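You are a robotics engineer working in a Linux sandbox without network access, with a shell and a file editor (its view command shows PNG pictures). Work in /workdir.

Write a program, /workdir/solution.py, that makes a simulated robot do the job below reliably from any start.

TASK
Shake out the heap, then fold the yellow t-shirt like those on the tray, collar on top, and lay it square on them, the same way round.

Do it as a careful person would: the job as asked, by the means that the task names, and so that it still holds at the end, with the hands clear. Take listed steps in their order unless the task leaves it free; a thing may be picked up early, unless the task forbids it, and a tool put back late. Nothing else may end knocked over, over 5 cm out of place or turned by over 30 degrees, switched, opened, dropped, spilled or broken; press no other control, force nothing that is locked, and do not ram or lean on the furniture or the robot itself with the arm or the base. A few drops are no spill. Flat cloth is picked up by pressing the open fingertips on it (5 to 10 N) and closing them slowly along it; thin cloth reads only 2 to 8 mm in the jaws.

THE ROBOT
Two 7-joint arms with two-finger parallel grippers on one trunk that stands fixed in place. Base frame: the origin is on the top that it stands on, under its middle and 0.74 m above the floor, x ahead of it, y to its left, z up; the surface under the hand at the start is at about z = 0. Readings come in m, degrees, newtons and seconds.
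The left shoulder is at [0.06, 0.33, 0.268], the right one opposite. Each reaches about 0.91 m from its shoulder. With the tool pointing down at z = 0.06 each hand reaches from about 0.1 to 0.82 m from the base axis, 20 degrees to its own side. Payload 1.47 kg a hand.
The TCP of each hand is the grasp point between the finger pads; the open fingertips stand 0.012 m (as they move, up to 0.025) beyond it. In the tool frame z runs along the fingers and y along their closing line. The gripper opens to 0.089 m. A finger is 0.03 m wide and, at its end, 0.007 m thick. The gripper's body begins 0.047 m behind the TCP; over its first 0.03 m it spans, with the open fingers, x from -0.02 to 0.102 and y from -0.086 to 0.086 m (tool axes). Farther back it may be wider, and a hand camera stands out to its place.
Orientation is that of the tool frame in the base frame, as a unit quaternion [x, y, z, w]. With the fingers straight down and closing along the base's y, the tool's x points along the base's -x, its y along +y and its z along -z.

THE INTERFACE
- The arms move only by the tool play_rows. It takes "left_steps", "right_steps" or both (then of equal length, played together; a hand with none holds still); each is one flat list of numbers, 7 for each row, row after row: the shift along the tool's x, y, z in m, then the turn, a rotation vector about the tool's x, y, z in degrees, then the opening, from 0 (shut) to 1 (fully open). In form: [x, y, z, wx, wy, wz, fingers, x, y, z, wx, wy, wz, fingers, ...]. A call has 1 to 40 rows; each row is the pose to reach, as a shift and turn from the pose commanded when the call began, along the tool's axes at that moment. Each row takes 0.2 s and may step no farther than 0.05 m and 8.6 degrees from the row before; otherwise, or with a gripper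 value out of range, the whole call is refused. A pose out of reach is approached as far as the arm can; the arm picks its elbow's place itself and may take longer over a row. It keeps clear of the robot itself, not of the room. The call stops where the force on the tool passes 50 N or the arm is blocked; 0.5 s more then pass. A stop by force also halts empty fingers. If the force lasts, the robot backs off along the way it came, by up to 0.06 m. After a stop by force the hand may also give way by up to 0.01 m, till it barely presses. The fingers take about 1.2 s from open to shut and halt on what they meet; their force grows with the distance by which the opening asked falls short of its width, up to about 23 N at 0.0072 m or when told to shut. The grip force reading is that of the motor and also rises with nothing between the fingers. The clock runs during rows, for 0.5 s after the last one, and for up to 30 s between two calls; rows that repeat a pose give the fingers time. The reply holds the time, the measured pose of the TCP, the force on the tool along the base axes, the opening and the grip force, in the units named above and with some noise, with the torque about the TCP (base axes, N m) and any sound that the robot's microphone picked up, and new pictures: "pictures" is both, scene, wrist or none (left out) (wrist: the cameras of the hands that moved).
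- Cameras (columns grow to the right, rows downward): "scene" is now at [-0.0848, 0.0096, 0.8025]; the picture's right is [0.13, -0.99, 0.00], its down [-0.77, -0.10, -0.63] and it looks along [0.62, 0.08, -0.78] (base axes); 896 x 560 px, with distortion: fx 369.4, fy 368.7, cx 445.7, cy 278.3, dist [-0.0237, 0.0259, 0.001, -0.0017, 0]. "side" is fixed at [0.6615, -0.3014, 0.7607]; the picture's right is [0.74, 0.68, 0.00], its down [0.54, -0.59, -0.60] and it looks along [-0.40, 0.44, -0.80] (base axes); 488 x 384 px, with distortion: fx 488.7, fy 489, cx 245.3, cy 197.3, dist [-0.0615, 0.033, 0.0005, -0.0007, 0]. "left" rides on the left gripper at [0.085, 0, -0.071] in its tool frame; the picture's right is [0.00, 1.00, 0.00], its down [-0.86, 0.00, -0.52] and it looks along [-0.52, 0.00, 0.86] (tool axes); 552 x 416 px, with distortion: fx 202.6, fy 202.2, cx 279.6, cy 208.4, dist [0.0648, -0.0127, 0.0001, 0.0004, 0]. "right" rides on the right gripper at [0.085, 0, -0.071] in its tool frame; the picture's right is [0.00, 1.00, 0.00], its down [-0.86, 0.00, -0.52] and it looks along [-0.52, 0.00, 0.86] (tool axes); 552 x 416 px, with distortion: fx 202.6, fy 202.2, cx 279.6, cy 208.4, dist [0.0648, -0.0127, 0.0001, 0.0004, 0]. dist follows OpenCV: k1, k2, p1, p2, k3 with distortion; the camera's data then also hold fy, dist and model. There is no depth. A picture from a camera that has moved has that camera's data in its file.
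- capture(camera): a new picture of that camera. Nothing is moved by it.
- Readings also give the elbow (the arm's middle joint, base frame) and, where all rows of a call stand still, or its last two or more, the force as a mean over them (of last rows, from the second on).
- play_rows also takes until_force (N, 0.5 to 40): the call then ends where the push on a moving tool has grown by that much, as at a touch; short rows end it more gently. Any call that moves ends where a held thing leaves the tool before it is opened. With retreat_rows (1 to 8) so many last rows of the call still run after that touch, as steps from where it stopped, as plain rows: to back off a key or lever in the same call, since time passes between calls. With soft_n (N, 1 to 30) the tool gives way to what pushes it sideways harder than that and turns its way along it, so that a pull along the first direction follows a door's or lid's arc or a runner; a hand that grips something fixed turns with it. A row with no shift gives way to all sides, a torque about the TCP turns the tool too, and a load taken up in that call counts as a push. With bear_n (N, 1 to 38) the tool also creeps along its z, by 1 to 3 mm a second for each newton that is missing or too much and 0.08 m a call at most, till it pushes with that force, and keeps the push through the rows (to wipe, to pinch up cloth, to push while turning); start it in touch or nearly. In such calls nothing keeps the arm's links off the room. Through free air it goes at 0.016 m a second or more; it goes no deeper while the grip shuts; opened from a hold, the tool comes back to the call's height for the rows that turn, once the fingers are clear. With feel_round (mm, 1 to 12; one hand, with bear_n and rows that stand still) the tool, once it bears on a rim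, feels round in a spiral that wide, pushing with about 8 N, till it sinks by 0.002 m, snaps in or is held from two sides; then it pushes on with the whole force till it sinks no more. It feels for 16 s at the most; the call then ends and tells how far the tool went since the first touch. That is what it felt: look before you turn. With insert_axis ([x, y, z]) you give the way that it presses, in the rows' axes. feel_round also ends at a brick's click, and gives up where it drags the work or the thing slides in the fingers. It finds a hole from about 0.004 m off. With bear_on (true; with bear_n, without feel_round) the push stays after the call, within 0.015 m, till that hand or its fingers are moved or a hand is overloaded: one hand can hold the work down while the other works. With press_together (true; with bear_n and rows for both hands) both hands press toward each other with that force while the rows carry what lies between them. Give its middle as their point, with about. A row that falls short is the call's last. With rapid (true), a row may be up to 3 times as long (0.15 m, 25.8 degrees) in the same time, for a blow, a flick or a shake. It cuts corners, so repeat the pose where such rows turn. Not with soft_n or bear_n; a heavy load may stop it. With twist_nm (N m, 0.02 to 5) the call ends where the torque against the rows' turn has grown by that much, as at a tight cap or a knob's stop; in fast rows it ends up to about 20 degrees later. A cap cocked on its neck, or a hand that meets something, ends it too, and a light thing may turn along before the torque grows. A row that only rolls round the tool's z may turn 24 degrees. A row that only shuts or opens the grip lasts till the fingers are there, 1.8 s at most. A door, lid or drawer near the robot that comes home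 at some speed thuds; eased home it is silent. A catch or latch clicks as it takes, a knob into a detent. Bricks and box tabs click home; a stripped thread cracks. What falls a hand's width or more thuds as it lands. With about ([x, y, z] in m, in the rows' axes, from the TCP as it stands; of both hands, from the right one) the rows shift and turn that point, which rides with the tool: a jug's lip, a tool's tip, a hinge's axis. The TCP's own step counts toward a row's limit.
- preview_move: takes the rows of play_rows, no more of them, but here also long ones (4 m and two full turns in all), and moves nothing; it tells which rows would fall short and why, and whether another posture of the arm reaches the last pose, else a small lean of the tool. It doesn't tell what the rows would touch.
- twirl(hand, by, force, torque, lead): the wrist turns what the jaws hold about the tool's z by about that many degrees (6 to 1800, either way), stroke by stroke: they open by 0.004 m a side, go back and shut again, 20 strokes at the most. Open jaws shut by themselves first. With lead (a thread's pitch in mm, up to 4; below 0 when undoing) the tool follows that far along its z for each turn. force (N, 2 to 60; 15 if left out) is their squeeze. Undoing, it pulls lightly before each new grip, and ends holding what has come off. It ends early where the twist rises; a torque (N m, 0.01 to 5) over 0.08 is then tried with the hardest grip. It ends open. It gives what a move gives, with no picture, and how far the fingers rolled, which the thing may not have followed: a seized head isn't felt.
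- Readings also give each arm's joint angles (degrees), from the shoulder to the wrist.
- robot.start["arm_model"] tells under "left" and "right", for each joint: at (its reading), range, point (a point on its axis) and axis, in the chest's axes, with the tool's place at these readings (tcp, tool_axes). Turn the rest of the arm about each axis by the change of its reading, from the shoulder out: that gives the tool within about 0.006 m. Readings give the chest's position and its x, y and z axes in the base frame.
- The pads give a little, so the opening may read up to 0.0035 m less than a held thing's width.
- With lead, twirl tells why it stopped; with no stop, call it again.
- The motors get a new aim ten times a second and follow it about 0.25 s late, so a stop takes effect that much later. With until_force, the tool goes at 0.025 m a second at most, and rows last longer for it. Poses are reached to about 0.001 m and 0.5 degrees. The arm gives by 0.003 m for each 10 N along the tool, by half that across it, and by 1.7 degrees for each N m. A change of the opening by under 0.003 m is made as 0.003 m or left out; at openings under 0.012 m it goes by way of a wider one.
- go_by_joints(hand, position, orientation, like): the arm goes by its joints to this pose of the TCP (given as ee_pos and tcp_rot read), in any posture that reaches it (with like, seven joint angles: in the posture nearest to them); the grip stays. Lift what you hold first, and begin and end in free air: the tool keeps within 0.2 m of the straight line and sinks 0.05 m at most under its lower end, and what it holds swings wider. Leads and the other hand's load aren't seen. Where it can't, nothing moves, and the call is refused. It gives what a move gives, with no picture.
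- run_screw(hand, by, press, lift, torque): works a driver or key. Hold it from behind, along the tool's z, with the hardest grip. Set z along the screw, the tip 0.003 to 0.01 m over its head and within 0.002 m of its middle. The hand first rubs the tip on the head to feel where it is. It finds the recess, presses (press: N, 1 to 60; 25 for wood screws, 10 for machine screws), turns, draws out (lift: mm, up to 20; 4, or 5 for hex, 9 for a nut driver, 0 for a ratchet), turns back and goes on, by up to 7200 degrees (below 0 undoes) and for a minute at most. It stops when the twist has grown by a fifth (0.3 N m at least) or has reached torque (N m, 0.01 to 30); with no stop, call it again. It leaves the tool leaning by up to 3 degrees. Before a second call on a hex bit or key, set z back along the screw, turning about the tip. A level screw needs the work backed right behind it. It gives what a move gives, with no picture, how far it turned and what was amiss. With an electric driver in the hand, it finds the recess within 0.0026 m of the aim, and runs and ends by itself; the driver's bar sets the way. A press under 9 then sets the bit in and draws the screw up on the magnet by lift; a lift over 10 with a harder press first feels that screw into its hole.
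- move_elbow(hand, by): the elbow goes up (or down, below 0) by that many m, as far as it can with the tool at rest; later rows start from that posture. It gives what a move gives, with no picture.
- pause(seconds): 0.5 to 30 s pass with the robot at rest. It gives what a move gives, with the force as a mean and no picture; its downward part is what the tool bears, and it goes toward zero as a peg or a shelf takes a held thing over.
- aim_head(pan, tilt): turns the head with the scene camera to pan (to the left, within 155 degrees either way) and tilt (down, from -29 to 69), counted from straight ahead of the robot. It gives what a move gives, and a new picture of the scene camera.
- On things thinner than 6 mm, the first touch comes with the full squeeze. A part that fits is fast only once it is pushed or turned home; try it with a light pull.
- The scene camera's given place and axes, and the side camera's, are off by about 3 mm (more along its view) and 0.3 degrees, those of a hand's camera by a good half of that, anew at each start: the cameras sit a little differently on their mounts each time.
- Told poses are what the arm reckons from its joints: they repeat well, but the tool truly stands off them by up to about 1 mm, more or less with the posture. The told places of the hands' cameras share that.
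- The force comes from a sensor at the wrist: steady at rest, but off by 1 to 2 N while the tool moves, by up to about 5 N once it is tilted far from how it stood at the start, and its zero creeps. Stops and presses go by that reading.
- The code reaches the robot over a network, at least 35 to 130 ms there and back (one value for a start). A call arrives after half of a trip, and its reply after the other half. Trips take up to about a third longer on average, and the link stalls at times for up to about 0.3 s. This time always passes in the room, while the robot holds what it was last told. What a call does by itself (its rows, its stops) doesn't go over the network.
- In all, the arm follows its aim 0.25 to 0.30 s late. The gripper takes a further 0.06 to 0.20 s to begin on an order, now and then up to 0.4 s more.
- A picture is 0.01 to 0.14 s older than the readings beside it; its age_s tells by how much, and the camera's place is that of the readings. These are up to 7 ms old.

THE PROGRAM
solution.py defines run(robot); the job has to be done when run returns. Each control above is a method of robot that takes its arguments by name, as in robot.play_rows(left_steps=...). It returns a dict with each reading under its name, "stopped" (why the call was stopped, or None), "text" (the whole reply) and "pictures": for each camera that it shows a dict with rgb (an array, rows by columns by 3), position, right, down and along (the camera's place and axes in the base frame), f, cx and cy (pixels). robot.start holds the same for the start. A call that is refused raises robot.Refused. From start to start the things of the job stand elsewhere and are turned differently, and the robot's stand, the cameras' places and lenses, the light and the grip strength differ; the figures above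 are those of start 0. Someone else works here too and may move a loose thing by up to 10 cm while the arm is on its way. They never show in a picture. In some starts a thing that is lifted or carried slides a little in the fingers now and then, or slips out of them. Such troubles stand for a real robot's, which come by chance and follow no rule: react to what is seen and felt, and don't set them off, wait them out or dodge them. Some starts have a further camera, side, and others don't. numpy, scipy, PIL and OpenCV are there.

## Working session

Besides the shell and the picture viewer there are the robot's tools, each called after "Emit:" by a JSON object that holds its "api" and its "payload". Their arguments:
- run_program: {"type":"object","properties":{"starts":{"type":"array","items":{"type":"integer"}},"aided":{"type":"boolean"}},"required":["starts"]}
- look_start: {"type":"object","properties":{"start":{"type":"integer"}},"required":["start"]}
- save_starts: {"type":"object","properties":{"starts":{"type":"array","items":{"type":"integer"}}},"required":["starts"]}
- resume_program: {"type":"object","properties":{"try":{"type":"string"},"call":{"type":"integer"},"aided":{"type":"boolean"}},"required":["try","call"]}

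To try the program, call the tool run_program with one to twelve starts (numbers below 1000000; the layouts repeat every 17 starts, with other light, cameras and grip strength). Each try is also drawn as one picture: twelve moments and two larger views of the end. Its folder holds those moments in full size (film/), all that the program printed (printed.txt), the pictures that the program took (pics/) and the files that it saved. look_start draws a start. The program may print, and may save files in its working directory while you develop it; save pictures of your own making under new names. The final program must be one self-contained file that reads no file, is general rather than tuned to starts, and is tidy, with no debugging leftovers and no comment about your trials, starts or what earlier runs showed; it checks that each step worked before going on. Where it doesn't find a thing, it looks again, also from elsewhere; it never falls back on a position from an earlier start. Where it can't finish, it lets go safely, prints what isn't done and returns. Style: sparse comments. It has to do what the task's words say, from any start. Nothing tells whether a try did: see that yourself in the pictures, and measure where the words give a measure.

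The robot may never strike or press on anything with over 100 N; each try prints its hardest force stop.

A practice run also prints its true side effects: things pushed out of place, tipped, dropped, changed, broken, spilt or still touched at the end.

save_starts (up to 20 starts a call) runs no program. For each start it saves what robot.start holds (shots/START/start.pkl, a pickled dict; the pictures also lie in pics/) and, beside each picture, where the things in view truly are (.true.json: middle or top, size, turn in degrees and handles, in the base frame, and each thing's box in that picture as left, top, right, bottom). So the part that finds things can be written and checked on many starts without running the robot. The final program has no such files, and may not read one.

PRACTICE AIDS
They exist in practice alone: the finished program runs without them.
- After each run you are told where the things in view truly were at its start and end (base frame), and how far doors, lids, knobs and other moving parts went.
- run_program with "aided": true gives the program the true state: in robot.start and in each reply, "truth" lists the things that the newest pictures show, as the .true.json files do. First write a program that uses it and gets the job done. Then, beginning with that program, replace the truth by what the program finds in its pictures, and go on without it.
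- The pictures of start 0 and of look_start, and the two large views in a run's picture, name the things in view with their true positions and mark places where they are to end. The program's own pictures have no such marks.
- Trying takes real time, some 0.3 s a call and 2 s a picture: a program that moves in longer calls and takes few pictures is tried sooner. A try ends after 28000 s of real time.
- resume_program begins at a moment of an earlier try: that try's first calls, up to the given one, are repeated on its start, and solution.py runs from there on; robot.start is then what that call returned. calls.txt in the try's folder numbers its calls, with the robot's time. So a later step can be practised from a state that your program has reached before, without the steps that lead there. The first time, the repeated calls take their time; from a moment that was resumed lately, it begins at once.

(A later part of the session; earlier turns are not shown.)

```bash
cd /workdir; cat src/d_room.py src/g_carry.py
```

```text
# ---------------------------------------------------------------- room

RAIL_DEPTH, RAIL_BOTTOM = 0.085, 0.375
HEAD_POST = np.array([[0, 0, 0], [-0.085, 0, 0.8]])
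TRAY_HALF = np.array([0.15, 0.1225])
MAP_ORIGIN = np.array([-0.3, -0.9, 0])


def strain(value, comfortable, limit):
    """0 while the value is comfortable, 1 at its limit."""
    return np.maximum((value - comfortable) / (limit - comfortable), 0)


def worst(*strains):
    return np.max(np.broadcast_arrays(*strains), axis=0)


def price(strains):
    return strains ** 2 + INFEASIBLE * (strains > 1)


def local(points, places):
    """Table points in the frame of one or many places (x, y, bearing)."""
    places = places[..., None, :] if places.ndim > 1 else places
    shifts = points[..., :2] - places[..., :2]
    return np.stack([dot(shifts, heading(places[..., 2] + turn)) for turn in (0, 90)], -1)


def placed(points, places):
    """Points given in the frame of one or many places, on the table."""
    ahead = heading(places[..., None, 2])
    points = np.asarray(points, float)
    return places[..., None, :2] + points[..., :1] * ahead + points[..., 1:2] * ahead[..., ::-1] * [-1, 1]


def carried(place, before, after):
    """Where a place goes as the frame that it lies in moves."""
    return np.r_[placed([local(place, before)], after)[0], place[2] + after[2] - before[2]]


def is_near(place, other, distance, turn):
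    return norm(place[:2] - other[:2]) < distance and abs(wrap(place[2] - other[2])) < turn


def patch(back, front, half_width):
    """Points that cover a rectangle."""
    along = np.linspace(back, front, int((front - back) / 0.05) + 2)
    across = np.linspace(-half_width, half_width, int(half_width / 0.025) + 2)
    return np.array(list(itertools.product(along, across)))


TRAY_CORNERS = TRAY_HALF * np.array(list(itertools.product((-1, 1), repeat=2)))
TRAY_AREA = patch(-TRAY_HALF[0], *TRAY_HALF)
TRAY_EDGE = TRAY_AREA[np.isclose(np.abs(TRAY_AREA), TRAY_HALF).any(1)]


def box_distance(points, place, half):
    over = np.abs(local(points, place)) - half
    return norm(np.maximum(over, 0)) + np.minimum(over.max(-1), 0)


class Room:
    """The walls, the robot's own fixed parts and the tray."""

    def __init__(self, shoulders, facing, depth):
        self.shoulders, self.facing, self.depth = shoulders, facing, depth
        self.normal, self.rightward = heading(facing), heading(facing - 90)
        self.left_end = shoulders["left"][:2] @ self.rightward - 0.08
        self.right_end, self.front = 0.8, depth - 0.7
        self.tray = None
        self.tables = {}
        self.blind_spots = None

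    def azimuth(self, hand, points):
        return bearing(points[..., :2] - self.shoulders[hand][:2])

    def crowding(self, points, tray=True):
        """Strain of table points that something is to lie on."""
        sideways = points @ self.rightward
        gaps = [self.depth - points @ self.normal, self.right_end - sideways, sideways - self.left_end + 0.02,
                norm(points - [0.015, 0]) - 0.07, points @ self.normal - self.front]
        gaps += [norm(points - shoulder[:2]) - 0.075 for shoulder in self.shoulders.values()]
        if tray and self.tray is not None:
            gaps.append(box_distance(points, self.tray, TRAY_HALF) - 0.01)
        return strain(np.min(gaps, axis=0), 0.03, 0)

    def note_blind_spots(self, eye, poses):
        """Maps what the arms in these poses hide from the head."""
        balls = [([0.045, 0, 0.09], 0.04)]
        for hand, shoulder in self.shoulders.items():
            balls += zip(self.posture(hand, poses[hand]).links, LINK_RADII + 0.01)
            balls += [(shoulder * [1, 1, share], 0.07) for share in (0.3, 0.7, 1)]
        points = at(MAP_ORIGIN[:2] + 0.02 * np.moveaxis(np.indices((56, 72)), 0, -1), 0)
        gaps = [segment_distance(np.array(centre), eye, points) - radius for centre, radius in balls]
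        self.blind_spots = 1.0 * (np.min(gaps, axis=0) < 0)

    def hidden(self, points):
        index = np.moveaxis((points - MAP_ORIGIN[:2]) / 0.02, -1, 0)
        return ndimage.map_coordinates(self.blind_spots, index, order=1, mode="nearest")

    def posture(self, hand, poses):
        axes = tool_frames(poses[..., 3], poses[..., 4:])
        return Posture(hand, self.shoulders[hand], poses[..., :3] - TIP * axes[..., 2], axes)

    def arm_strain(self, hand, posture, any_roll=False):
        links, joints = posture.links, posture.joints
        to_wall = self.depth - links[..., :2] @ self.normal
        gaps = np.min([
            to_wall, np.hypot(np.maximum(to_wall - RAIL_DEPTH, 0), short_of(links[..., 2], RAIL_BOTTOM)),
            self.right_end - links[..., :2] @ self.rightward, segment_distance(links, *HEAD_POST) - 0.05,
            norm(links - [0.045, 0, 0.09]) - 0.045], axis=0)
        grip = links[..., HAND_LINKS, :]
        own = [segment_distance(grip, at(s, 0), s) - (0.08 if name == hand else 0.12) for name, s in self.shoulders.items()]
        own += [norm(grip - links[..., k:k + 1, :]) - LINK_RADII[k] for k in range(3)]
        gaps[..., HAND_LINKS] = np.minimum(gaps[..., HAND_LINKS], np.min(own, axis=0))
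        gaps -= LINK_RADII
        if any_roll:
            gaps[..., ROLLING_LINKS] = 1
        return worst(
            strain(gaps.min(-1), 0.04, 0.012), strain(posture.spare, 0.04, 0.012),
            strain(posture.radius, 0.12, 0.05), strain(np.abs(joints[..., 0]), 140, 165),
            strain(joints[..., 1], -80, -105), strain(joints[..., 3], 160, 175),
            strain(np.abs(joints[..., 4]), 70, 120), strain(joints[..., 5], 28, 12),
            0 if any_roll else strain(np.abs(joints[..., 6]), 120, 150))

    def effort(self, hand, tips):
        """A quick estimate of what it costs a hand to be at these points."""
        cell = np.array([0.04, 0.04, 0.15])
        if hand not in self.tables:
            grid = MAP_ORIGIN + cell * np.moveaxis(np.indices((28, 36, 5)), 0, -1)
            best = np.full(grid.shape[:-1], 4.0)
            near = norm(grid - self.shoulders[hand]) < 0.9
            poses = np.zeros((near.sum(), len(LEANS), 6))
            poses[..., :3], poses[..., 4:] = grid[near][:, None], LEANS
            cost = self.arm_strain(hand, self.posture(hand, poses), True) ** 2 + (norm(LEANS) / 45) ** 2
            cost += (grid[near][:, None, 2] == 0) * (0.4 * (norm(LEANS) > 13) + 4 * (norm(LEANS) > 25))
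            best[near] = np.minimum(cost.min(-1), 4)
            self.tables[hand] = best + strain(norm((grid - self.shoulders[OTHER[hand]])[..., :2]), 0.33, 0.15) ** 2
        index = np.moveaxis((tips - MAP_ORIGIN) / cell, -1, 0)
        return ndimage.map_coordinates(self.tables[hand], index, order=1, mode="nearest")


# ---------------------------------------------------------------- carrying cloth

HOVER, PINCH, HANG = 0, 1, 7


def crossing(left, right):
    """Price of two hands standing behind each other, or on each other's side."""
    return price(strain(unit(left - right)[..., 1], 0.6, -0.35))


def pair_effort(room, points):
    """What it costs to pinch these pairs of table points, with whichever hand suits each."""
    return np.min([room.effort("left", at(points[..., k, :], 0)) + room.effort("right", at(points[..., 1 - k, :], 0))
                   + crossing(points[..., k, :], points[..., 1 - k, :]) for k in (0, 1)], axis=0)


def places_on_table(room):
    deep, wide, angle = np.meshgrid(room.depth - np.arange(0.03, 0.7, 0.02), np.arange(room.left_end, room.right_end, 0.04),
                                    room.facing + np.arange(-180, 180, 15), indexing="ij")
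    centres = deep.reshape(-1, 1) * room.normal + wide.reshape(-1, 1) * room.rightward
    return at(centres, angle.ravel())[room.crowding(centres, tray=False) < 1]


def pinching_way(point, height, yaw=0):
    return np.vstack([waypoints(at(point, height + 0.07), yaw, MODEST), waypoints(at(point, height), yaw, ON_TABLE)])


class Carry:
    """Pinching the cloth at one or two points, letting it hang, and laying it down at a place.

    The profile lists distances ahead of that place and heights; ahead is the bearing, on the cloth
    as it lies now, that is to point the way the hands move as they lay it.
    """

    def __init__(self, points, closings, ahead, profile, footprint, gap=None, height=0.008, rise=0.6, leeway=FREE,
                 on_tray=False, pace=0.045, leaves_flap=False, heaped=False, reluctance=3):
        self.points, self.closings, self.ahead = np.atleast_2d(points), closings, ahead
        self.profile, self.footprint = np.array(profile, float), footprint
        self.height, self.rise, self.leeway, self.on_tray, self.pace = height, rise, leeway, on_tray, pace
        self.leaves_flap, self.heaped, self.reluctance = leaves_flap, heaped, reluctance
        self.span = norm(self.points[0] - self.points[-1])
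        self.gap = self.span if gap is None else gap
        self.start = np.r_[self.points.mean(0), ahead]
        self.sides = np.sign(local(self.points, self.start)[:, 1]) * (len(self.points) - 1)
        self.assignments = [HANDS, HANDS[::-1]] if len(self.points) == 2 else [(hand,) for hand in HANDS]

    def laying_tips(self, n, places, gap):
        across = np.full(len(self.profile), self.sides[n] * gap / 2)
        return at(placed(np.c_[self.profile[:, 0], across], places), self.profile[:, 1])

    def laying_way(self, n, place, gap):
        tips = self.laying_tips(n, place, gap)
        way = waypoints(np.vstack([tips, tips[-1] + 0.07 * UP]), 0, self.leeway)
        way[-2:, 6:] = np.minimum(self.leeway, MODEST)
        return way

    def with_yaw(self, room, hand, way, yaw, turns):
        """Two hands turn with the cloth between them; a single one just keeps its wrist still."""
        if len(self.points) == 1:
            turns = room.azimuth(hand, way) - room.azimuth(hand, way[0])
        way[:, 3] = yaw + turns
        return way

    def plan(self, room, rest, hands, place):
        share = np.linspace(0, 1, HANG - PINCH)
        turns = wrap(place[2] - self.ahead) * np.clip((share - self.rise / 2) / (1 - self.rise / 2), 0, 1)
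        hang = placed([[self.profile[0, 0], 0]], place)[0]
        middles = at(self.start[:2] + share[:, None] * (hang - self.start[:2]), self.ahead + turns)
        heights = np.interp(share, [0, self.rise], [self.height + 0.09, self.profile[0, 1]])
        lifted = placed(np.outer(self.sides, [0, min(self.span, self.gap) / 2]), middles)
        to_wall = room.depth - (lifted @ room.normal).max(-1)
        lifted -= (short_of(to_wall, 0.125) * np.interp(share, [0, 0.2, 0.8, 1], [0.4, 1, 1, 0]))[:, None, None] * room.normal
        ways = {}
        for n, hand in enumerate(hands):
            way = np.vstack([pinching_way(self.points[n], self.height), waypoints(at(lifted[:, n], heights), 0, self.leeway),
                             self.laying_way(n, place, self.gap)])
            ways[hand] = self.with_yaw(room, hand, way, 90, np.r_[0, 0, turns, [turns[-1]] * (len(self.profile) + 1)])
        rolls = {hand: np.add.outer(self.closings[n], [0, 180]).ravel() for n, hand in enumerate(hands)}
        return Plan(room, {hand: ways.get(hand, staying(rest[hand], len(way))) for hand in HANDS}, rolls, self.reluctance)

    def plan_laying(self, room, poses, hands, place):
        gap = min(norm(poses[hands[0]][:3] - poses[hands[-1]][:3]), self.gap + 0.01)
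        ways = {hand: staying(pose, len(self.profile) + 2) for hand, pose in poses.items()}
        for n, hand in enumerate(hands):
            ways[hand][1:] = self.laying_way(n, place, gap)
            self.with_yaw(room, hand, ways[hand], poses[hand][3], 0)
        return Plan(room, ways)

    def estimates(self, room, hands, places):
        tips = {hand: self.laying_tips(n, places, self.gap) for n, hand in enumerate(hands)}
        cost = sum(room.effort(hand, tips[hand]).max(-1) + room.effort(hand, at(self.points[n:n + 1], 0))
                   for n, hand in enumerate(hands))
        if len(hands) == 2:
            cost += crossing(tips["left"][:, -1], tips["right"][:, -1]) + (wrap(places[:, 2] - self.ahead) / 100) ** 2
            cost += crossing(*(self.points[hands.index(hand)] for hand in HANDS))
        return cost + 0.5 * norm(places[:, :2] - self.start[:2])

    def choose(self, room, rest, places, extra=0, follow_up=None, tries=24):
        """The hands, the place and the plan that suit best, or None."""
        extra = extra + np.zeros(len(places))
        kept = (extra < 4) & (np.abs(wrap(places[:, 2] - self.ahead)) < (110 if len(self.points) == 2 else 181))
        places, extra = places[kept], extra[kept]
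        if not len(places):
            return None
        costs = np.array([self.estimates(room, hands, places) + extra for hands in self.assignments])
        kept = costs.min(0) < costs.min() + 8
        places, costs = places[kept], costs[:, kept]
        covered = placed(self.footprint, places)
        costs += price(room.crowding(covered, not self.on_tray).max(-1)) + 25 * room.hidden(covered).mean(-1)
        found = []
        for _ in range(tries):
            which, k = np.unravel_index(costs.argmin(), costs.shape)
            if costs[which, k] >= INFEASIBLE or len(found) == 3:
                break
            hands, place = self.assignments[which], places[k]
            plan = self.plan(room, rest, hands, place)
            cost = plan.cost + (follow_up(place) if follow_up and plan.feasible else 0)
            if cost < INFEASIBLE:
                found.append(Choice(cost / len(plan.poses["left"]) + costs[which, k], self, hands, place, plan))
            likeness = np.exp(-(norm(places[:, :2] - place[:2]) / 0.06) ** 2 - (wrap(places[:, 2] - place[2]) / 20) ** 2)
            costs[which] += 0.8 * likeness + 0.05 * (cost >= INFEASIBLE)
            costs[which, k] = INFEASIBLE
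        return cheapest(found)


Choice = collections.namedtuple("Choice", "cost carry hands place plan")


def cheapest(choices):
    return min(filter(None, choices), key=lambda choice: choice.cost, default=None)


# ---------------------------------------------------------------- the tray by its rim

RIM, RIM_LEAN, RIM_HEIGHT, RIM_OPENING = 0.1475, 18, 0.0065, 0.165
RIM_APPROACH = np.array([(0.04, 0.105), (0.001, 0.016)])  # outward and up, so that the inner finger passes the pile
FRICTION_RADIUS = 0.105


def rim_way(trays, end):
    """A hand on the rim at one end of the tray, leaning away from the pile."""
    tips = at(placed([[end * RIM, 0]], trays)[:, 0], RIM_HEIGHT)
    return waypoints(tips, trays[:, 2] + 90, FIXED, -end * RIM_LEAN * heading(trays[:, 2]))


def rim_approach(grip, slant=1):
    way = np.tile(grip, (len(RIM_APPROACH), 1))
    way[:, :3] += at(-slant * RIM_APPROACH[:, :1] * unit(grip[4:6]), RIM_APPROACH[:, 1])
    return way


def tray_paths(start, goal):
    """Straight and bowed ways from one place to another, and their prices."""
    share = np.linspace(0, 1, 9)[:, None]
    shift = np.r_[goal[:2] - start[:2], wrap(goal[2] - start[2])]
    bow, skew, twist = np.array(list(itertools.product(np.linspace(-0.45, 0.45, 13), (0, -0.6, 0.6), range(-45, 46, 15)))).T
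    aside = bow[:, None, None] * (1 + skew[:, None, None] * (2 * share - 1)) * turned(shift[:2], 90)
    return (start + share * shift + 4 * share * (1 - share) * at(aside, twist[:, None]),
            0.6 * np.abs(bow) + 0.05 * np.abs(skew) + np.abs(twist) / 300)


def prying(paths, end):
    """Price of the torque with which the tray's friction pries the jaws apart."""
    shifts, spins = np.diff(paths[..., :2], axis=-2), FRICTION_RADIUS * np.radians(np.diff(paths[..., 2]))
    torques = FRICTION_RADIUS * spins - end * RIM * dot(shifts, heading(paths[..., 1:, 2] + 90))
    return 2.5 * ((torques / np.hypot(FRICTION_RADIUS, RIM) / (np.hypot(norm(shifts), spins) + 1e-6)) ** 4).mean(-1)


Haul = collections.namedtuple("Haul", "cost hand end path plan")


def haul_along(room, rest, path):
    hauls = []
    for hand, end in itertools.product(HANDS, (1, -1)):
        way = rim_way(path, end)
        way = np.vstack([rim_approach(way[0]), way, rim_approach(way[-1])[::-1]])
        if room.effort(hand, way[:, :3]).max() < 3.9:
            plan = Plan(room, {hand: way, OTHER[hand]: staying(rest[OTHER[hand]], len(way))}, {hand: [0, 180]})
            if plan.feasible:
                hauls.append(Haul(plan.cost / len(way) + prying(path, end), hand, end, path, plan))
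    return cheapest(hauls)


def plan_haul(room, rest, start, goal, keep_clear=None, tightest=0.8):
    """How to slide the tray past everything else to a goal, or to where the grip is changed; else None."""
    paths, costs = tray_paths(start, goal)
    tight = room.crowding(placed(TRAY_EDGE, paths), tray=False).max(-1)
    if keep_clear is not None:
        tight = np.maximum(tight, strain(box_distance(keep_clear, paths, TRAY_HALF).min(-1), 0.04, 0.012))
    costs += (tight ** 2).mean(-1)
    guess = costs + np.min([room.effort(hand, at(placed([[end * RIM, 0]], paths)[..., 0, :], 0)).mean(-1) + prying(paths, end)
                            for hand, end in itertools.product(HANDS, (1, -1))], axis=0)
    passable = np.flatnonzero(tight.max(-1) <= max(tightest, tight[0, 0] + 0.2, tight[0, -1] + 0.2))
    tried = {*passable[np.argsort(guess[passable])[:9:3]], *passable[np.argsort(costs[passable])[:9:4]]}
    for split in (None, 4, 2, 6):
        hauls = []
        for k in tried:
            legs = [haul_along(room, rest, leg) for leg in ([paths[k, :split + 1], paths[k, split:]] if split else [paths[k]])]
            if all(legs):
                hauls.append(legs[0]._replace(cost=costs[k] + sum(leg.cost for leg in legs) + 0.5 * bool(split)))
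        if hauls:
            return cheapest(hauls)
    return None
```

```bash
cd /workdir; sed -n 1,300p src/i_job.py
```

```text
# ---------------------------------------------------------------- the job

ATTEMPTS, ROUNDS = 5, 14
ATTEMPTS = 2  # DEV
PILE_TOP = 0.049
WORK_SPOT = np.array([0.35, 0.0])
HALVING = [(-0.144, 0.28), (-0.144, 0.237), (-0.084, 0.208), (0.006, 0.13), (0.076, 0.052), (0.105, 0.016)]
TUCKING = np.array([(-0.055, 0.39), (-0.06, 0.33), (-0.135, 0.262), (-0.215, 0.197), (-0.15, 0.165), (-0.08, 0.075),
                    (-0.03, 0.032), (0, 0.015)])
HALVED_HALF, PACKET_HALF = np.array([0.125, 0.2]), np.array([0.122, 0.108])


def trailing(length, top):
    return [(-length, top), (-0.7 * length, 0.72 * min(top, 1.05 * length)), (0, 0.014)]


def outline(half, place):
    return placed(patch(-half[0], *half), place)


class Tuck(Carry):
    """Lifts the halved shirt along one side fold and lays it down there and back, so that both sides end underneath."""

    def __init__(self, points, centre, start=0.0, onto=0.0):
        side = np.sign(local(points[0], centre)[1])
        outward = bearing(points[0] - points[1]) + 90 * side
        super().__init__(points, [outward + np.array([0, 25, -25])] * 2, outward, TUCKING + [0, onto],
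                         patch(-0.215, 0.02, 0.13), height=start + 0.01, gap=norm(points[0] - points[1]) + 0.005,
                         rise=0.3, leeway=MODEST, on_tray=onto > 0, reluctance=60)
        self.centre, self.turn = np.array([-0.088, local(centre, self.start)[1]]), -90 * side

    def landing(self, places):
        """Where the shirt comes to lie if the hands let go at these places."""
        return at(placed([self.centre], places)[..., 0, :], places[..., 2] + self.turn)

    def release(self, landing):
        ahead = landing[2] - self.turn
        return np.r_[landing[:2] - turned(self.centre, ahead), ahead]


class Job:
    def __init__(self, robot):
        self.robot = robot
        chest = np.array(robot.start["chest position"], float)
        shoulders = {hand: chest + [0.06, SIDE[hand] * 0.33, 0] for hand in HANDS}
        self.room = Room(shoulders, *self.find_back_wall())
        self.arms = Arms(robot, self.room)
        self.places = self.expected = self.watched = self.top = self.overlaid = None
        self.stands = []

    # Looking

    def find_back_wall(self):
        for pan in (None, 0, 35, -35):
            reply = self.robot.start if pan is None else self.robot.aim_head(pan=pan, tilt=55)
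            clarity, facing, depth = find_table_edge(reply["pictures"]["scene"], np.arange(-21, 68, 1.5), (0.25, 1.1))
            log("wall", float(clarity), float(facing), float(depth))  # DEV
            if clarity > 0.1:
                return facing, depth
        raise Hopeless("the table's back edge was not found")

    def picture(self, camera):
        reply = self.robot.capture(camera=camera)
        log("  picture", camera, [(t["name"][:6], t.get("own_corners"), t.get("neck"), t.get("lies_open"), t.get("top_z"), t["centre"], t.get("yaw")) for t in reply.get("truth") or [] if "towel" not in t["name"]])  # DEV
        return reply["pictures"][camera]

    def close_look(self, points):
        hand, pose = viewing_pose(self.room, self.arms.rest, points)
        self.arms.make_way([hand])
        self.arms.travel({hand: pose}, opening=1.0)
        return self.picture(hand)

    def look_at_tray(self, guess, height=PILE_TOP - 0.004):
        """Finds the tray and the pile on it; tells whether they are there."""
        for attempt in range(3):
            corners = placed(TRAY_CORNERS * (1 + 0.2 * attempt), np.r_[guess, self.room.facing][:3])
            picture = self.close_look(at(corners, 0.02))
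            view = View(picture, guess, 0.3, height)
            for mask in view.blobs(least=0.015):
                bunting, flags = find_bunting(view, mask)
                if flags.mean() < 0.8 or norm(bunting[:2] - guess[:2]) > 0.1:
                    continue
                tray, sides = find_tray(picture, bunting)
                log("tray", tray, sides, "bunting", bunting, flags)  # DEV
                if well_seen(sides):
                    top = Folded(Region(mask, view.origin, view.cell), bunting).place
                    self.room.tray, self.top = tray, 0.6 * wrap(carried(top, tray, np.zeros(3)))
                    log("pile", self.top)  # DEV
                    return True
            if not view.blobs():
                return False
            guess = min((view.points[mask].mean(0) for mask in view.blobs()), key=lambda p: norm(p - guess[:2]))
        return False

    def pile(self):
        return carried(self.top, np.zeros(3), self.room.tray)

    def find_tray_again(self):
        if not self.look_at_tray(self.room.tray):
            raise Hopeless("the tray is no longer seen")

    def survey(self):
        room = self.room
        self.arms.draw_in()
        pictures = [self.robot.aim_head(pan=pan, tilt=60)["pictures"]["scene"] for pan in (-100, -55, 0)]
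        right, front = (max(find_table_edge(picture, [room.facing - turn], depths) for picture in pictures)
                        for turn, depths in ((90, (0.6, 1.3)), (180, (0.55 - room.depth, 1.0 - room.depth))))
        log("edges", np.array(right), np.array(front))  # DEV
        room.right_end = right[2] if right[0] > 0.05 else room.right_end
        room.front = -front[2] if front[0] > 0.05 else room.front
        room.note_blind_spots(np.array(pictures[-1]["position"]), self.arms.rest)
        self.places = places_on_table(room)
        views = [View(picture, (0.3, -0.25), 0.7, 0.04, 0.004) for picture in pictures]
        spots = [view.points[mask].mean(0) for view in views for mask in view.blobs(self.off_table(view), 0.002)]
        log("spots", np.array(spots))  # DEV
        around = [room.shoulders["right"][:2] + 0.28 * heading(azimuth) for azimuth in (-70, -120, -20)]
        rightmost = sorted(spots, key=lambda spot: spot[1])
        if not any(self.look_at_tray(spot) for spot in rightmost[:1] + around + rightmost[1:]):
            raise Hopeless("the tray with the folded shirts was not found")

    def off_table(self, view):
        return view.points @ self.room.normal > self.room.depth + 0.1

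    def tray_cover(self, view):
        return view.covered(np.vstack([at(placed(TRAY_CORNERS, self.room.tray), 0),
                                       at(placed(TRAY_CORNERS * [0.9, 1], self.room.tray), PILE_TOP + 0.004)]))

    def cloth_in(self, view):
        """The shirt's silhouette, the place of its print and how well each flag of that is seen."""
        masks = view.blobs(self.off_table(view) | self.tray_cover(view))
        if self.expected is None:
            masks = sorted(masks, key=lambda mask: norm(view.points[mask].mean(0) - self.room.tray[:2]) < 0.2)
        else:
            masks = sorted(masks, key=lambda mask: norm(view.points[mask] - self.expected).min() > 0.1)
        if not masks:
            return None
        region = Region(masks[0], view.origin, view.cell)
        bunting, flags = find_bunting(view, masks[0])
        log("cloth", region.centre, "area", region.area / SHIRT_AREA, "bunting", bunting, flags)  # DEV
        self.expected, self.watched = region.centre, view
        return region, bunting, flags

    def look(self):
        """The shirt's silhouette from the head and its print, as far as they show."""
        self.arms.park()
        for pan in (None, -40, 35, 0):
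            picture = self.picture("scene") if pan is None else self.robot.aim_head(pan=pan, tilt=60)["pictures"]["scene"]
            found = self.cloth_in(View(picture, (0.35, -0.15), 0.65, 0.004, 0.0025))
            if found:
                region, bunting, flags = found
                return region, bunting if flags.mean() > 0.55 else None
        return None, None

    def look_at_folded(self, place, half, height):
        for margin in (0.02, 0.08):
            view = View(self.close_look(at(outline(half + margin, place), height)), place, 0.4, height)
            found = self.cloth_in(view)
            if found is None:
                break
            region, bunting, flags = found
            if norm(region.centre - place[:2]) < 0.04 or margin > 0.02:
                if np.sort(flags)[1] < 0.6:
                    break
                shirt = Folded(region, bunting)
                log("oblong", shirt.place, "size", shirt.length, shirt.width, "bulge", shirt.bulge, "off", shirt.off_centre, "skew", shirt.skew)  # DEV
                return shirt
            place = np.r_[region.centre, place[2]]
        raise Setback("the folded shirt does not show its print")

    def has_moved(self, region):
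        """Whether cloth now shows where there was bare wood beside the shirt."""
        view = View(self.picture("scene"), region.centre, 0.42, 0.012, 0.004)
        was_bare = self.watched.values(ndimage.binary_erosion(self.watched.wood, iterations=3), view.points) > 0.5
        beside = np.abs(region.distance(view.points) - 0.08) < 0.055
        new = view.yellow & was_bare & beside & ~self.tray_cover(view) & ~self.off_table(view)
        log("  new cloth", new.sum() * view.cell ** 2 * 1e4)  # DEV
        return new.sum() * view.cell ** 2 > 0.0012

    # Choosing a hold

    def choose(self, options):
        """The best of these carries, each given with a penalty, extra costs of places and a follow-up cost."""
        best = None
        for penalty, carry, extra, follow_up in sorted(options, key=lambda option: option[0]):
            if best is None or penalty + 1 < best.cost:
                choice = carry.choose(self.room, self.arms.rest, self.places, extra, follow_up)
                best = cheapest([best, choice and choice._replace(cost=choice.cost + penalty)])
        return best

    def pair_effort(self, points):
        return pair_effort(self.room, placed(points, self.places))

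    def pinch_cost(self, points, closing):
        """The cost of pinching these two points of what is laid down, as a function of its place."""
        def cost(place):
            return min(Plan(self.room, {hand: pinching_way(point, 0.008, place[2] + closing + 90)
                                        for hand, point in zip(hands, placed(points, place))},
                            {hand: [0, 180] for hand in HANDS}).cost for hands in (HANDS, HANDS[::-1]))
        return cost

    def hang_by_middle(self, region, height):
        point = region.points[region.distance(region.points[::20]).argmin() * 20]
        point = point - 0.4 * height * unit(point - HEAD_POST[1, :2])
        return self.choose([(0, Carry(point, [[0, 45, 90, 135]], 0, trailing(0.5, 0.5), patch(-0.5, 0, 0.09), height=height,
                                      heaped=height > 0.05),
                             self.pair_effort([[-0.46, 0], [-0.02, 0]]), None)])

    def hang_by_tip(self, region, tip):
        """One hand lets the shirt hang and lays it out long, its lowest tip trailing."""
        point, outward = region.inside_tip(tip)
        return self.choose((8 * (0.6 - length), Carry(point, [[outward, outward + 90]], 0, trailing(length, 0.56), patch(-length, 0, 0.09)),
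                            self.pair_effort([[0.04 - length, 0], [-0.02, 0]]), None) for length in (0.6, 0.54))

    def hang_by_ends(self, region, ends, bearings_tried):
        """Both hands take two far tips; the shirt falls open along the line between them."""
        points, outward = zip(*map(region.inside_tip, ends))
        next_hold = sum(self.pair_effort([[-0.29, 0], [-0.02, end]]) for end in (0.25, -0.25)) / 2
        next_hold += sum(0.7 * (np.abs(wrap(self.places[:, 2] - tried)) < 40) for tried in bearings_tried)
        return self.choose(
            (15 * (0.36 - length), Carry(points, [[a, a + 90] for a in outward], bearing(points[0] - points[1]) + side,
                                         [(-length, 0.4)] + trailing(length, 0.31), patch(-0.33, 0.01, 0.27), gap=0.54),
             next_hold, self.pinch_cost([[0.015, 0.26], [0.015, -0.26]], 45))
            for side, length in itertools.product((90, -90), (0.36, 0.3, 0.24)))

    def hang_by_side(self, fit, previous, sure_of_face):
        """Both hands take a shoulder and the hem corner below it, to lay the shirt flat, turned over or not."""
        options = []
        held, overlaid = fit.last_held(previous)
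        for side, over in itertools.product((1, -1), (False, True)):
            found = fit.side_grips(side)
            if found is None or (side == overlaid and not over):
                continue
            points, error = found
            outward = bearing(points[0] - points[1]) + 90 * side
            wrong_face = (over == (fit.bunting is not None)) * (6 if sure_of_face else 1.5)
            flap = over and side != overlaid
            next_hold, closing = ([[-0.01, 0], [-0.29, 0]], 90) if not wrong_face else ([[-0.045, 0.205], [-0.045, -0.205]], 0)
            options += [(error + wrong_face + 2 * (side == held) + (450 if flap else 350) * (0.39 - length) ** 2,
                         Carry(points, [outward + np.array([0, 35, -35, 70, -70])] * 2, outward + 180 * over,
                               [(-length, 0.43)] + trailing(length, 0.37), patch(-length, 0.02, 0.24), gap=0.425,
                               leaves_flap=flap),
                         self.pair_effort(next_hold), self.pinch_cost(next_hold, closing)) for length in (0.39, 0.35, 0.31, 0.27, 0.23)]
        return self.choose(options)

    def hang_by_waist(self, fit, narrowest):
        """Both hands take the side edges half way down, to lay the shirt down folded in half, chest up."""
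        points = fit.waist_grips(narrowest)
        if points is None:
            return None
        collar = bearing(points[1] - points[0]) - 90
        carry = Carry(points, [[collar]] * 2, collar + 180, HALVING, patch(-0.125, 0.125, 0.18),
                      gap=norm(points[0] - points[1]) + 0.005, rise=0.15, leeway=MODEST, pace=0.035)
        holds = [[[-0.08, y], [0.1, y]] for y in (SIDE_FOLD, -SIDE_FOLD)]
        return self.choose([(0, carry, sum(map(self.pair_effort, holds)) / 2,
                             lambda place: min(self.pinch_cost(hold, 90)(place) for hold in holds))])

    def next_hold(self, region, bunting, history):
        """What to do next with a shirt that looks like this, and how."""
        last, previous = history[-1] if history else (None, None)
        spreads = sum(1 for _ in itertools.takewhile(lambda step: step[0] == "side", reversed(history)))
        bearings = previous.place[2] + np.array([90 * previous.carry.sides[0], 0]) if spreads else None
        fit = ShirtFit(region, bunting, bearings) if region.area > 0.42 * SHIRT_AREA else None
        ends = region.ends()
        log("fit", fit and fit.shape, fit and fit.error, "length", norm(ends[0] - ends[1]))  # DEV
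        known = fit and fit.error < (1.25 if spreads else 0.85) and last != "tip"
        if known and spreads and bunting is not None and region.area > 0.8 * SHIRT_AREA and fit.error < 0.8:
            self.overlaid = fit.last_held(previous)[1]
            yield "waist", self.hang_by_waist(fit, 0.304 if spreads == 1 else 0.285)
        if known and spreads < 5:
            yield "side", self.hang_by_side(fit, previous if spreads else None, spreads and region.area > 0.75 * SHIRT_AREA)
        repeated = [step[0] for step in history[-2:]] == ["ends"] * 2
        if norm(ends[0] - ends[1]) > 0.47 and (last == "tip" or known) and not repeated:
            yield "ends", self.hang_by_ends(region, fit.diagonal() if known else ends,
                                            [choice.place[2] for kind, choice in history if kind == "ends"])
        if last is None and region.area < 0.25 * SHIRT_AREA:
            yield "heap", self.hang_by_middle(region, 0.055)
        trail = placed([previous.carry.profile[0] * [1, 0]], previous.place)[0] if last in ("heap", "tip") else WORK_SPOT
        for tip in sorted(ends, key=lambda end: norm(end - trail)):
            yield "tip", self.hang_by_tip(region, tip)
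        yield "middle", self.hang_by_middle(region, 0.02)

    # Handling

    def perform(self, choice, region, widest=None, shake=False):
        if choice is None:
            raise Setback("the hands cannot reach the shirt as it lies")
        arms, carry, hands, plan = self.arms, choice.carry, choice.hands, choice.plan
        log("carry", hands, "from", carry.points, "to", choice.place, "travel", carry.profile[0, 0], "cost", choice.cost, plan.cost)  # DEV
        arms.approach({hand: plan.pose(hand, HOVER) for hand in hands}, 1.0 if carry.heaped else 0.42)
        if region and self.has_moved(region):
            raise Missed("the shirt was moved")
        arms.play(plan.leg(HOVER, PINCH, hands))
        if carry.heaped:
            arms.set_opening(hands, 0.0)
        else:
            arms.pinch(hands)
        if not all(map(arms.holds, hands)):
            arms.set_opening(hands, 0.42)
```

```bash
cd /workdir; sed -n 301,600p src/i_job.py
```

```text
            arms.play({hand: plan.pose(hand, HOVER) for hand in hands})
            raise Missed("the fingers caught no cloth")
        arms.play(plan.leg(PINCH, HANG, hands), step=carry.pace)
        arms.check_hold(hands)
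        if widest:
            arms.stretch(widest)
        if shake:
            arms.shake(hands)
        arms.check_hold(hands)
        self.picture("scene")  # DEV
        laying, down = carry.plan_laying(self.room, arms.poses(), hands, choice.place), len(carry.profile)
        arms.play(laying.leg(0, down, hands), step=0.03)
        arms.check_hold(hands)
        arms.set_opening(hands, 0.35)
        arms.play(laying.leg(down, down + 1, hands))
        self.expected = placed(carry.footprint, choice.place).mean(0)

    def find_haul(self, goal, keep_clear):
        """Straight to the goal, else by way of a place where the tray has stood."""
        room, rest = self.room, self.arms.rest
        for tightest, stop in itertools.product((0.8, 1.1, 1.4), [goal] + self.stands):
            if stop is goal or not is_near(stop, room.tray, 0.03, 10) and plan_haul(room, rest, stop, goal, keep_clear, tightest):
                haul = plan_haul(room, rest, room.tray, stop, keep_clear, tightest)
                if haul:
                    return haul
        return None

    def slide_tray(self, goal, keep_clear=None):
        """Slides the tray by its rim till it stands at the goal."""
        self.stands.append(self.room.tray)
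        for _ in range(8):
            haul = None if is_near(self.room.tray, goal, 0.015, 5) else self.find_haul(goal, keep_clear)
            if haul is None:
                break
            log("haul", haul.hand, haul.end, self.room.tray, goal, haul.cost, float(prying(haul.path, haul.end)))  # DEV
            try:
                self.arms.approach({haul.hand: haul.plan.pose(haul.hand, 0)}, RIM_OPENING)
                self.check_rim(haul.hand, haul.end)
                if is_near(self.room.tray, haul.path[0], 0.02, 6):
                    self.drag(haul)
                    self.check_rim(haul.hand, haul.end)
            except Setback as trouble:
                log("setback", str(trouble))  # DEV
                self.arms.withdraw()
        if not is_near(self.room.tray, goal, 0.04, 20):
            raise Setback("the tray could not be slid to its place")

    def drag(self, haul):
        arms, room, hand, plan = self.arms, self.room, haul.hand, haul.plan
        seen, planned = rim_way(np.array([room.tray, haul.path[0]]), haul.end)
        shift = np.r_[(seen - planned)[:3], 0, 0, 0]
        arms.play({hand: plan.leg(0, 1, [hand])[hand] + shift}, step=0.03)
        arms.play({hand: plan.pose(hand, 2) + shift}, until_force=6)
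        if arms.pose(hand)[2] < RIM_HEIGHT + 0.003:
            arms.set_opening([hand], 0.0)
            if 0.002 < arms.reading[hand + "_gripper_width"] < 0.012:
                with contextlib.suppress(Setback):
                    arms.play(plan.leg(2, len(haul.path) + 1, [hand]), step=0.025)
                room.tray = haul.path[norm(rim_way(haul.path, haul.end)[:, :3] - arms.pose(hand)[:3]).argmin()]
            arms.set_opening([hand], RIM_OPENING)
        ways = [rim_approach(arms.pose(hand), slant)[::-1] for slant in (1, 0.5, 0)]
        arms.play({hand: min(ways, key=lambda way: room.arm_strain(hand, room.posture(hand, way)).max() > 1)}, step=0.03)

    def check_rim(self, hand, end):
        """Corrects the tray's place by the camera of the hand that hovers over one of its ends."""
        seen, sides = find_tray(self.picture(hand), self.room.tray)
        log("rim", seen, local(seen, self.room.tray), sides)  # DEV
        if sides[int(end < 0)] > 0.35:
            self.room.tray = seen
        else:
            self.find_tray_again()

    # The steps

    def slide_tray_aside(self, region):
        """Slides the tray away if it stands where the shirt is to be spread; tells whether that place is free."""
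        room = self.room
        if box_distance(WORK_SPOT, room.tray, TRAY_HALF) > 0.33:
            return True
        turns = np.abs(wrap(self.places[:, 2] - (self.stands + [room.tray])[0][2]))
        places = self.places[(turns < 70) & (norm(self.places[:, :2] - WORK_SPOT) > 0.5) & (self.places[:, 1] < 0)]
        costs = (price(room.crowding(placed(TRAY_EDGE, places), tray=False).max(-1)) + (wrap(places[:, 2] - room.tray[2]) / 60) ** 2
                 + 12 * short_of(norm(placed(TRAY_EDGE, places) - WORK_SPOT).min(-1), 0.48)
                 + norm(places[:, :2] - room.tray[:2]))
        known = [stand for stand in self.stands if box_distance(WORK_SPOT, stand, TRAY_HALF) > 0.33]
        for place in known + list(places[np.argsort(costs)[:30:2]]):
            if plan_haul(room, self.arms.rest, room.tray, place, region.outline[::8]):
                self.slide_tray(place, region.outline[::8])
                return True
        return False

    def put_shirt_aside(self, region):
        """Lifts the shirt from wherever it is, even from the pile, and sets it down away from the tray."""
        tray = self.room.tray
        gaps = box_distance(region.outline, tray, TRAY_HALF) if region else np.zeros(1)
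        if gaps.max() > 0.1:
            point, height = region.inside_tip(region.outline[gaps.argmax()], 0.025)[0], 0.008
        else:
            point, height = tray[:2] + (0.05 * unit(region.centre - tray[:2]) if region else 0), PILE_TOP + 0.01
        carry = Carry(point, [[0, 45, 90, 135]], 0, [(0, 0.52), (0, 0.08)], patch(-0.12, 0.12, 0.12), height=height, rise=0.3)
        nearness = 10 * short_of(box_distance(self.places, tray, TRAY_HALF), 0.25) + 5 * short_of(self.places[:, 1], 0.1)
        self.perform(self.choose([(0, carry, nearness, None)]), None)

    def make_room(self, handled):
        """Sees to it that the shirt lies on the table, with room around it to be spread."""
        for _ in range(3):
            region = self.look()[0]
            if region is None and not handled:
                raise Hopeless("the shirt is nowhere to be seen")
            on_tray = region is None or region.distance(self.watched.points[self.tray_cover(self.watched)]).min() < 0.008
            if not (on_tray and handled) and self.slide_tray_aside(region):
                return
            try:
                self.put_shirt_aside(region)
            except Setback as trouble:
                log("setback", str(trouble))  # DEV
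                self.arms.withdraw()

    def shake_out_and_halve(self):
        """Works on the shirt till it lies flat and face up, then folds it in half."""
        history, misses = [], 0
        for _ in range(ROUNDS):
            region, bunting = self.look()
            if region is None:
                break
            steps = (step for step in self.next_hold(region, bunting, history) if step[1])
            kind, choice = [(None, None), *itertools.islice(steps, misses // 2 + 1)][-1]
            log("step", kind)  # DEV
            try:
                if kind == "waist":
                    self.perform(choice, region, choice.carry.span + 0.03)
                    return choice.place + [0, 0, 180]
                self.perform(choice, region, {"ends": 0.59, "side": 0.48}.get(kind), shake=True)
                history, misses = history + [(kind, choice)], 0
            except Setback as trouble:
                log("setback", str(trouble))  # DEV
                self.arms.withdraw()
                misses += 1
                if not isinstance(trouble, Missed):
                    history, misses, self.expected = history + [("middle", choice)], 0, None
        raise Setback("the shirt could not be shaken out flat")

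    def plan_stacking(self, tuck, shirt, tries=24):
        """Where the tray has to stand for this carry to lay the shirt from its place on the pile."""
        room, trays = self.room, tuck.landing(self.places)
        turns = np.abs(wrap(trays[:, 2] - room.tray[2]))
        kept = (turns < 150) & (np.abs(wrap(trays[:, 2] - shirt[2])) < 110) & (box_distance(trays, shirt, PACKET_HALF) > 0.13)
        edges = placed(TRAY_EDGE, trays[kept])
        extra = (price(strain(box_distance(edges, shirt, PACKET_HALF).min(-1), 0.05, 0.02)) + (turns[kept] / 120) ** 2
                 + price(room.crowding(edges, tray=False).max(-1)) + norm(trays[kept, :2] - room.tray[:2]))

        def hauling(place):
            haul = plan_haul(room, self.arms.rest, room.tray, tuck.landing(place), outline(PACKET_HALF, shirt))
            return 10 * haul.cost if haul else INFEASIBLE

        return tuck.choose(room, self.arms.rest, self.places[kept], extra, hauling, tries)

    def fold_sides(self, place):
        """Folds both sides of the halved shirt under; tells where it then lies."""
        shirt = self.look_at_folded(place, HALVED_HALF, 0.01)
        if not (0.222 < shirt.length < 0.262 and abs(shirt.skew) < 8 and np.abs(shirt.sides[1:4]).min() > 0.13):
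            raise Setback("the shirt is not folded in half neatly")
        options = []
        for side in (1, -1):
            tuck = Tuck(shirt.grips(side), shirt.place)
            sleeve_hidden = (side * shirt.sides).max() < 0.18
            hold = np.array([[0.005, -0.088 * side], [0.005, 0.088 * side]])

            def stacking(place, tuck=tuck, hold=hold):
                packet = tuck.landing(place)
                choice = self.plan_stacking(Tuck(placed(hold, place), packet, onto=PILE_TOP), packet, 8)
                return 20 * choice.cost if choice else INFEASIBLE

            leaves_room = -2 * np.clip(norm(tuck.landing(self.places)[:, :2] - self.room.tray[:2]), 0, 0.75)
            options.append((1.5 * sleeve_hidden + 4 * (side == self.overlaid) - 2, tuck, self.pair_effort(hold) + leaves_room, stacking))
        choice = self.choose(options)
        self.perform(choice, shirt.region, choice and choice.carry.span + 0.02)
        return choice.carry.landing(choice.place)

    def onto_pile(self, tucks, aim):
        return cheapest(tuck.choose(self.room, self.arms.rest, tuck.release(aim)[None]) for tuck in tucks)

    def stack(self, place):
        """Slides the tray to where both hands reach it and lays the folded shirt on the pile."""
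        for _ in range(3):
            packet = self.look_at_folded(place, PACKET_HALF, 0.018)
            sides = [side for side in (1, -1) if abs(packet.edge(side).mean() - 0.112) < 0.021 and np.ptp(packet.edge(side)) < 0.025]
            if not (0.222 < packet.length < 0.264 and 0.16 < packet.width < 0.26 and sides):
                raise Setback("the shirt is not folded to the size of the others")
            place = packet.place
            tucks = [Tuck(packet.grips(side), place, onto=PILE_TOP) for side in sides]
            if self.onto_pile(tucks, self.room.tray):
                self.find_tray_again()
                choice = self.onto_pile(tucks, self.pile())
                if choice:
                    self.perform(choice, packet.region, choice.carry.span + 0.02)
                    return packet, choice.carry
            choice = cheapest(self.plan_stacking(tuck, place) for tuck in tucks)
            if choice is None:
                break
            self.slide_tray(choice.carry.landing(choice.place), outline(PACKET_HALF, place))
        raise Setback("there is no room for the tray beside the folded shirt")

    def inspect(self, packet, slack=0.0):
        """Where the print of the shirt on the pile is, and whether the shirt lies square there."""
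        picture = self.close_look(at(outline(PACKET_HALF + 0.025, self.pile()), 0.06))
        tray, sides = find_tray(picture, self.room.tray, 0.015)
        self.room.tray = tray if well_seen(sides) else self.room.tray
        pile = self.pile()
        view, above = (View(picture, pile, 0.3, PILE_TOP + height) for height in (0.015, 0.03))
        if not (view.blobs() and above.blobs()):
            raise Setback("the shirt is not seen on the pile")
        bunting, flags = find_bunting(above, above.blobs()[0])
        if flags.min() < 0.6:
            raise Setback("the shirt on the pile does not show its print")
        reach = np.abs(np.percentile(local(view.points[view.blobs()[0]], pile), [0.3, 99.7], axis=0)).max(0)
        along, across = local(carried(packet.place, packet.bunting, bunting), pile)[0], local(bunting, pile)[1]
        turn = wrap(bunting[2] - pile[2])
        log("stacked", "reach", reach - PACKET_HALF, "along", along, "across", across, "turn", turn, "flags", flags.min(), sides)  # DEV
        return bunting, ((reach < PACKET_HALF + 0.016 + slack).all() and abs(across) < 0.018 + slack and abs(turn) < 7 + 400 * slack
                         and abs(along) + abs(packet.length / 2 - PACKET_HALF[0]) < 0.02 + slack)

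    def square_up(self, packet, tuck):
        """Lays the shirt on the pile anew till it is square on it."""
        for retries in (2, 1, 0):
            bunting, square = self.inspect(packet)
            if square:
                return
            if retries:
                grips = placed(local(tuck.points, packet.bunting), bunting)
                again = Tuck(grips, carried(packet.place, packet.bunting, bunting), start=PILE_TOP, onto=PILE_TOP)
                self.perform(self.onto_pile([again], self.pile()), None, again.span + 0.02)
        raise Setback("the shirt does not lie square on the pile")

    def patiently(self, step, place):
        """Repeats a step in which the shirt was not taken up."""
        for _ in range(3):
            try:
                return step(place)
            except Missed as trouble:
                log("setback", str(trouble))  # DEV
                self.arms.withdraw()
        raise Setback("the folded shirt could not be taken up")

    def work(self):
        self.survey()
        for attempt in range(ATTEMPTS):
            try:
                self.make_room(handled=attempt > 0)
                place = self.patiently(self.fold_sides, self.shake_out_and_halve())
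                packet, tuck = self.patiently(self.stack, place)
                self.square_up(packet, tuck)
                self.put_tray_back()
                if self.inspect(packet, slack=0.005)[1]:
                    return
            except Setback as trouble:
                log("setback", str(trouble))  # DEV
                self.arms.withdraw()
            self.expected = None
        raise Hopeless("the shirt is not folded neatly on the pile")

    def put_tray_back(self):
        try:
            if self.stands and not is_near(self.room.tray, self.stands[0], 0.025, 12):
                self.slide_tray(self.stands[0])
        except Setback:
            raise Hopeless("the tray is not back in its place")


def run(robot):
    job = Job(robot)
    for step in (job.work, job.put_tray_back, job.arms.park):
        try:
            step()
        except (Hopeless, Setback) as reason:
            print("Not done:", reason)
            log("NOT DONE", str(reason))  # DEV
            job.arms.withdraw()
    job.picture("scene")  # DEV
```

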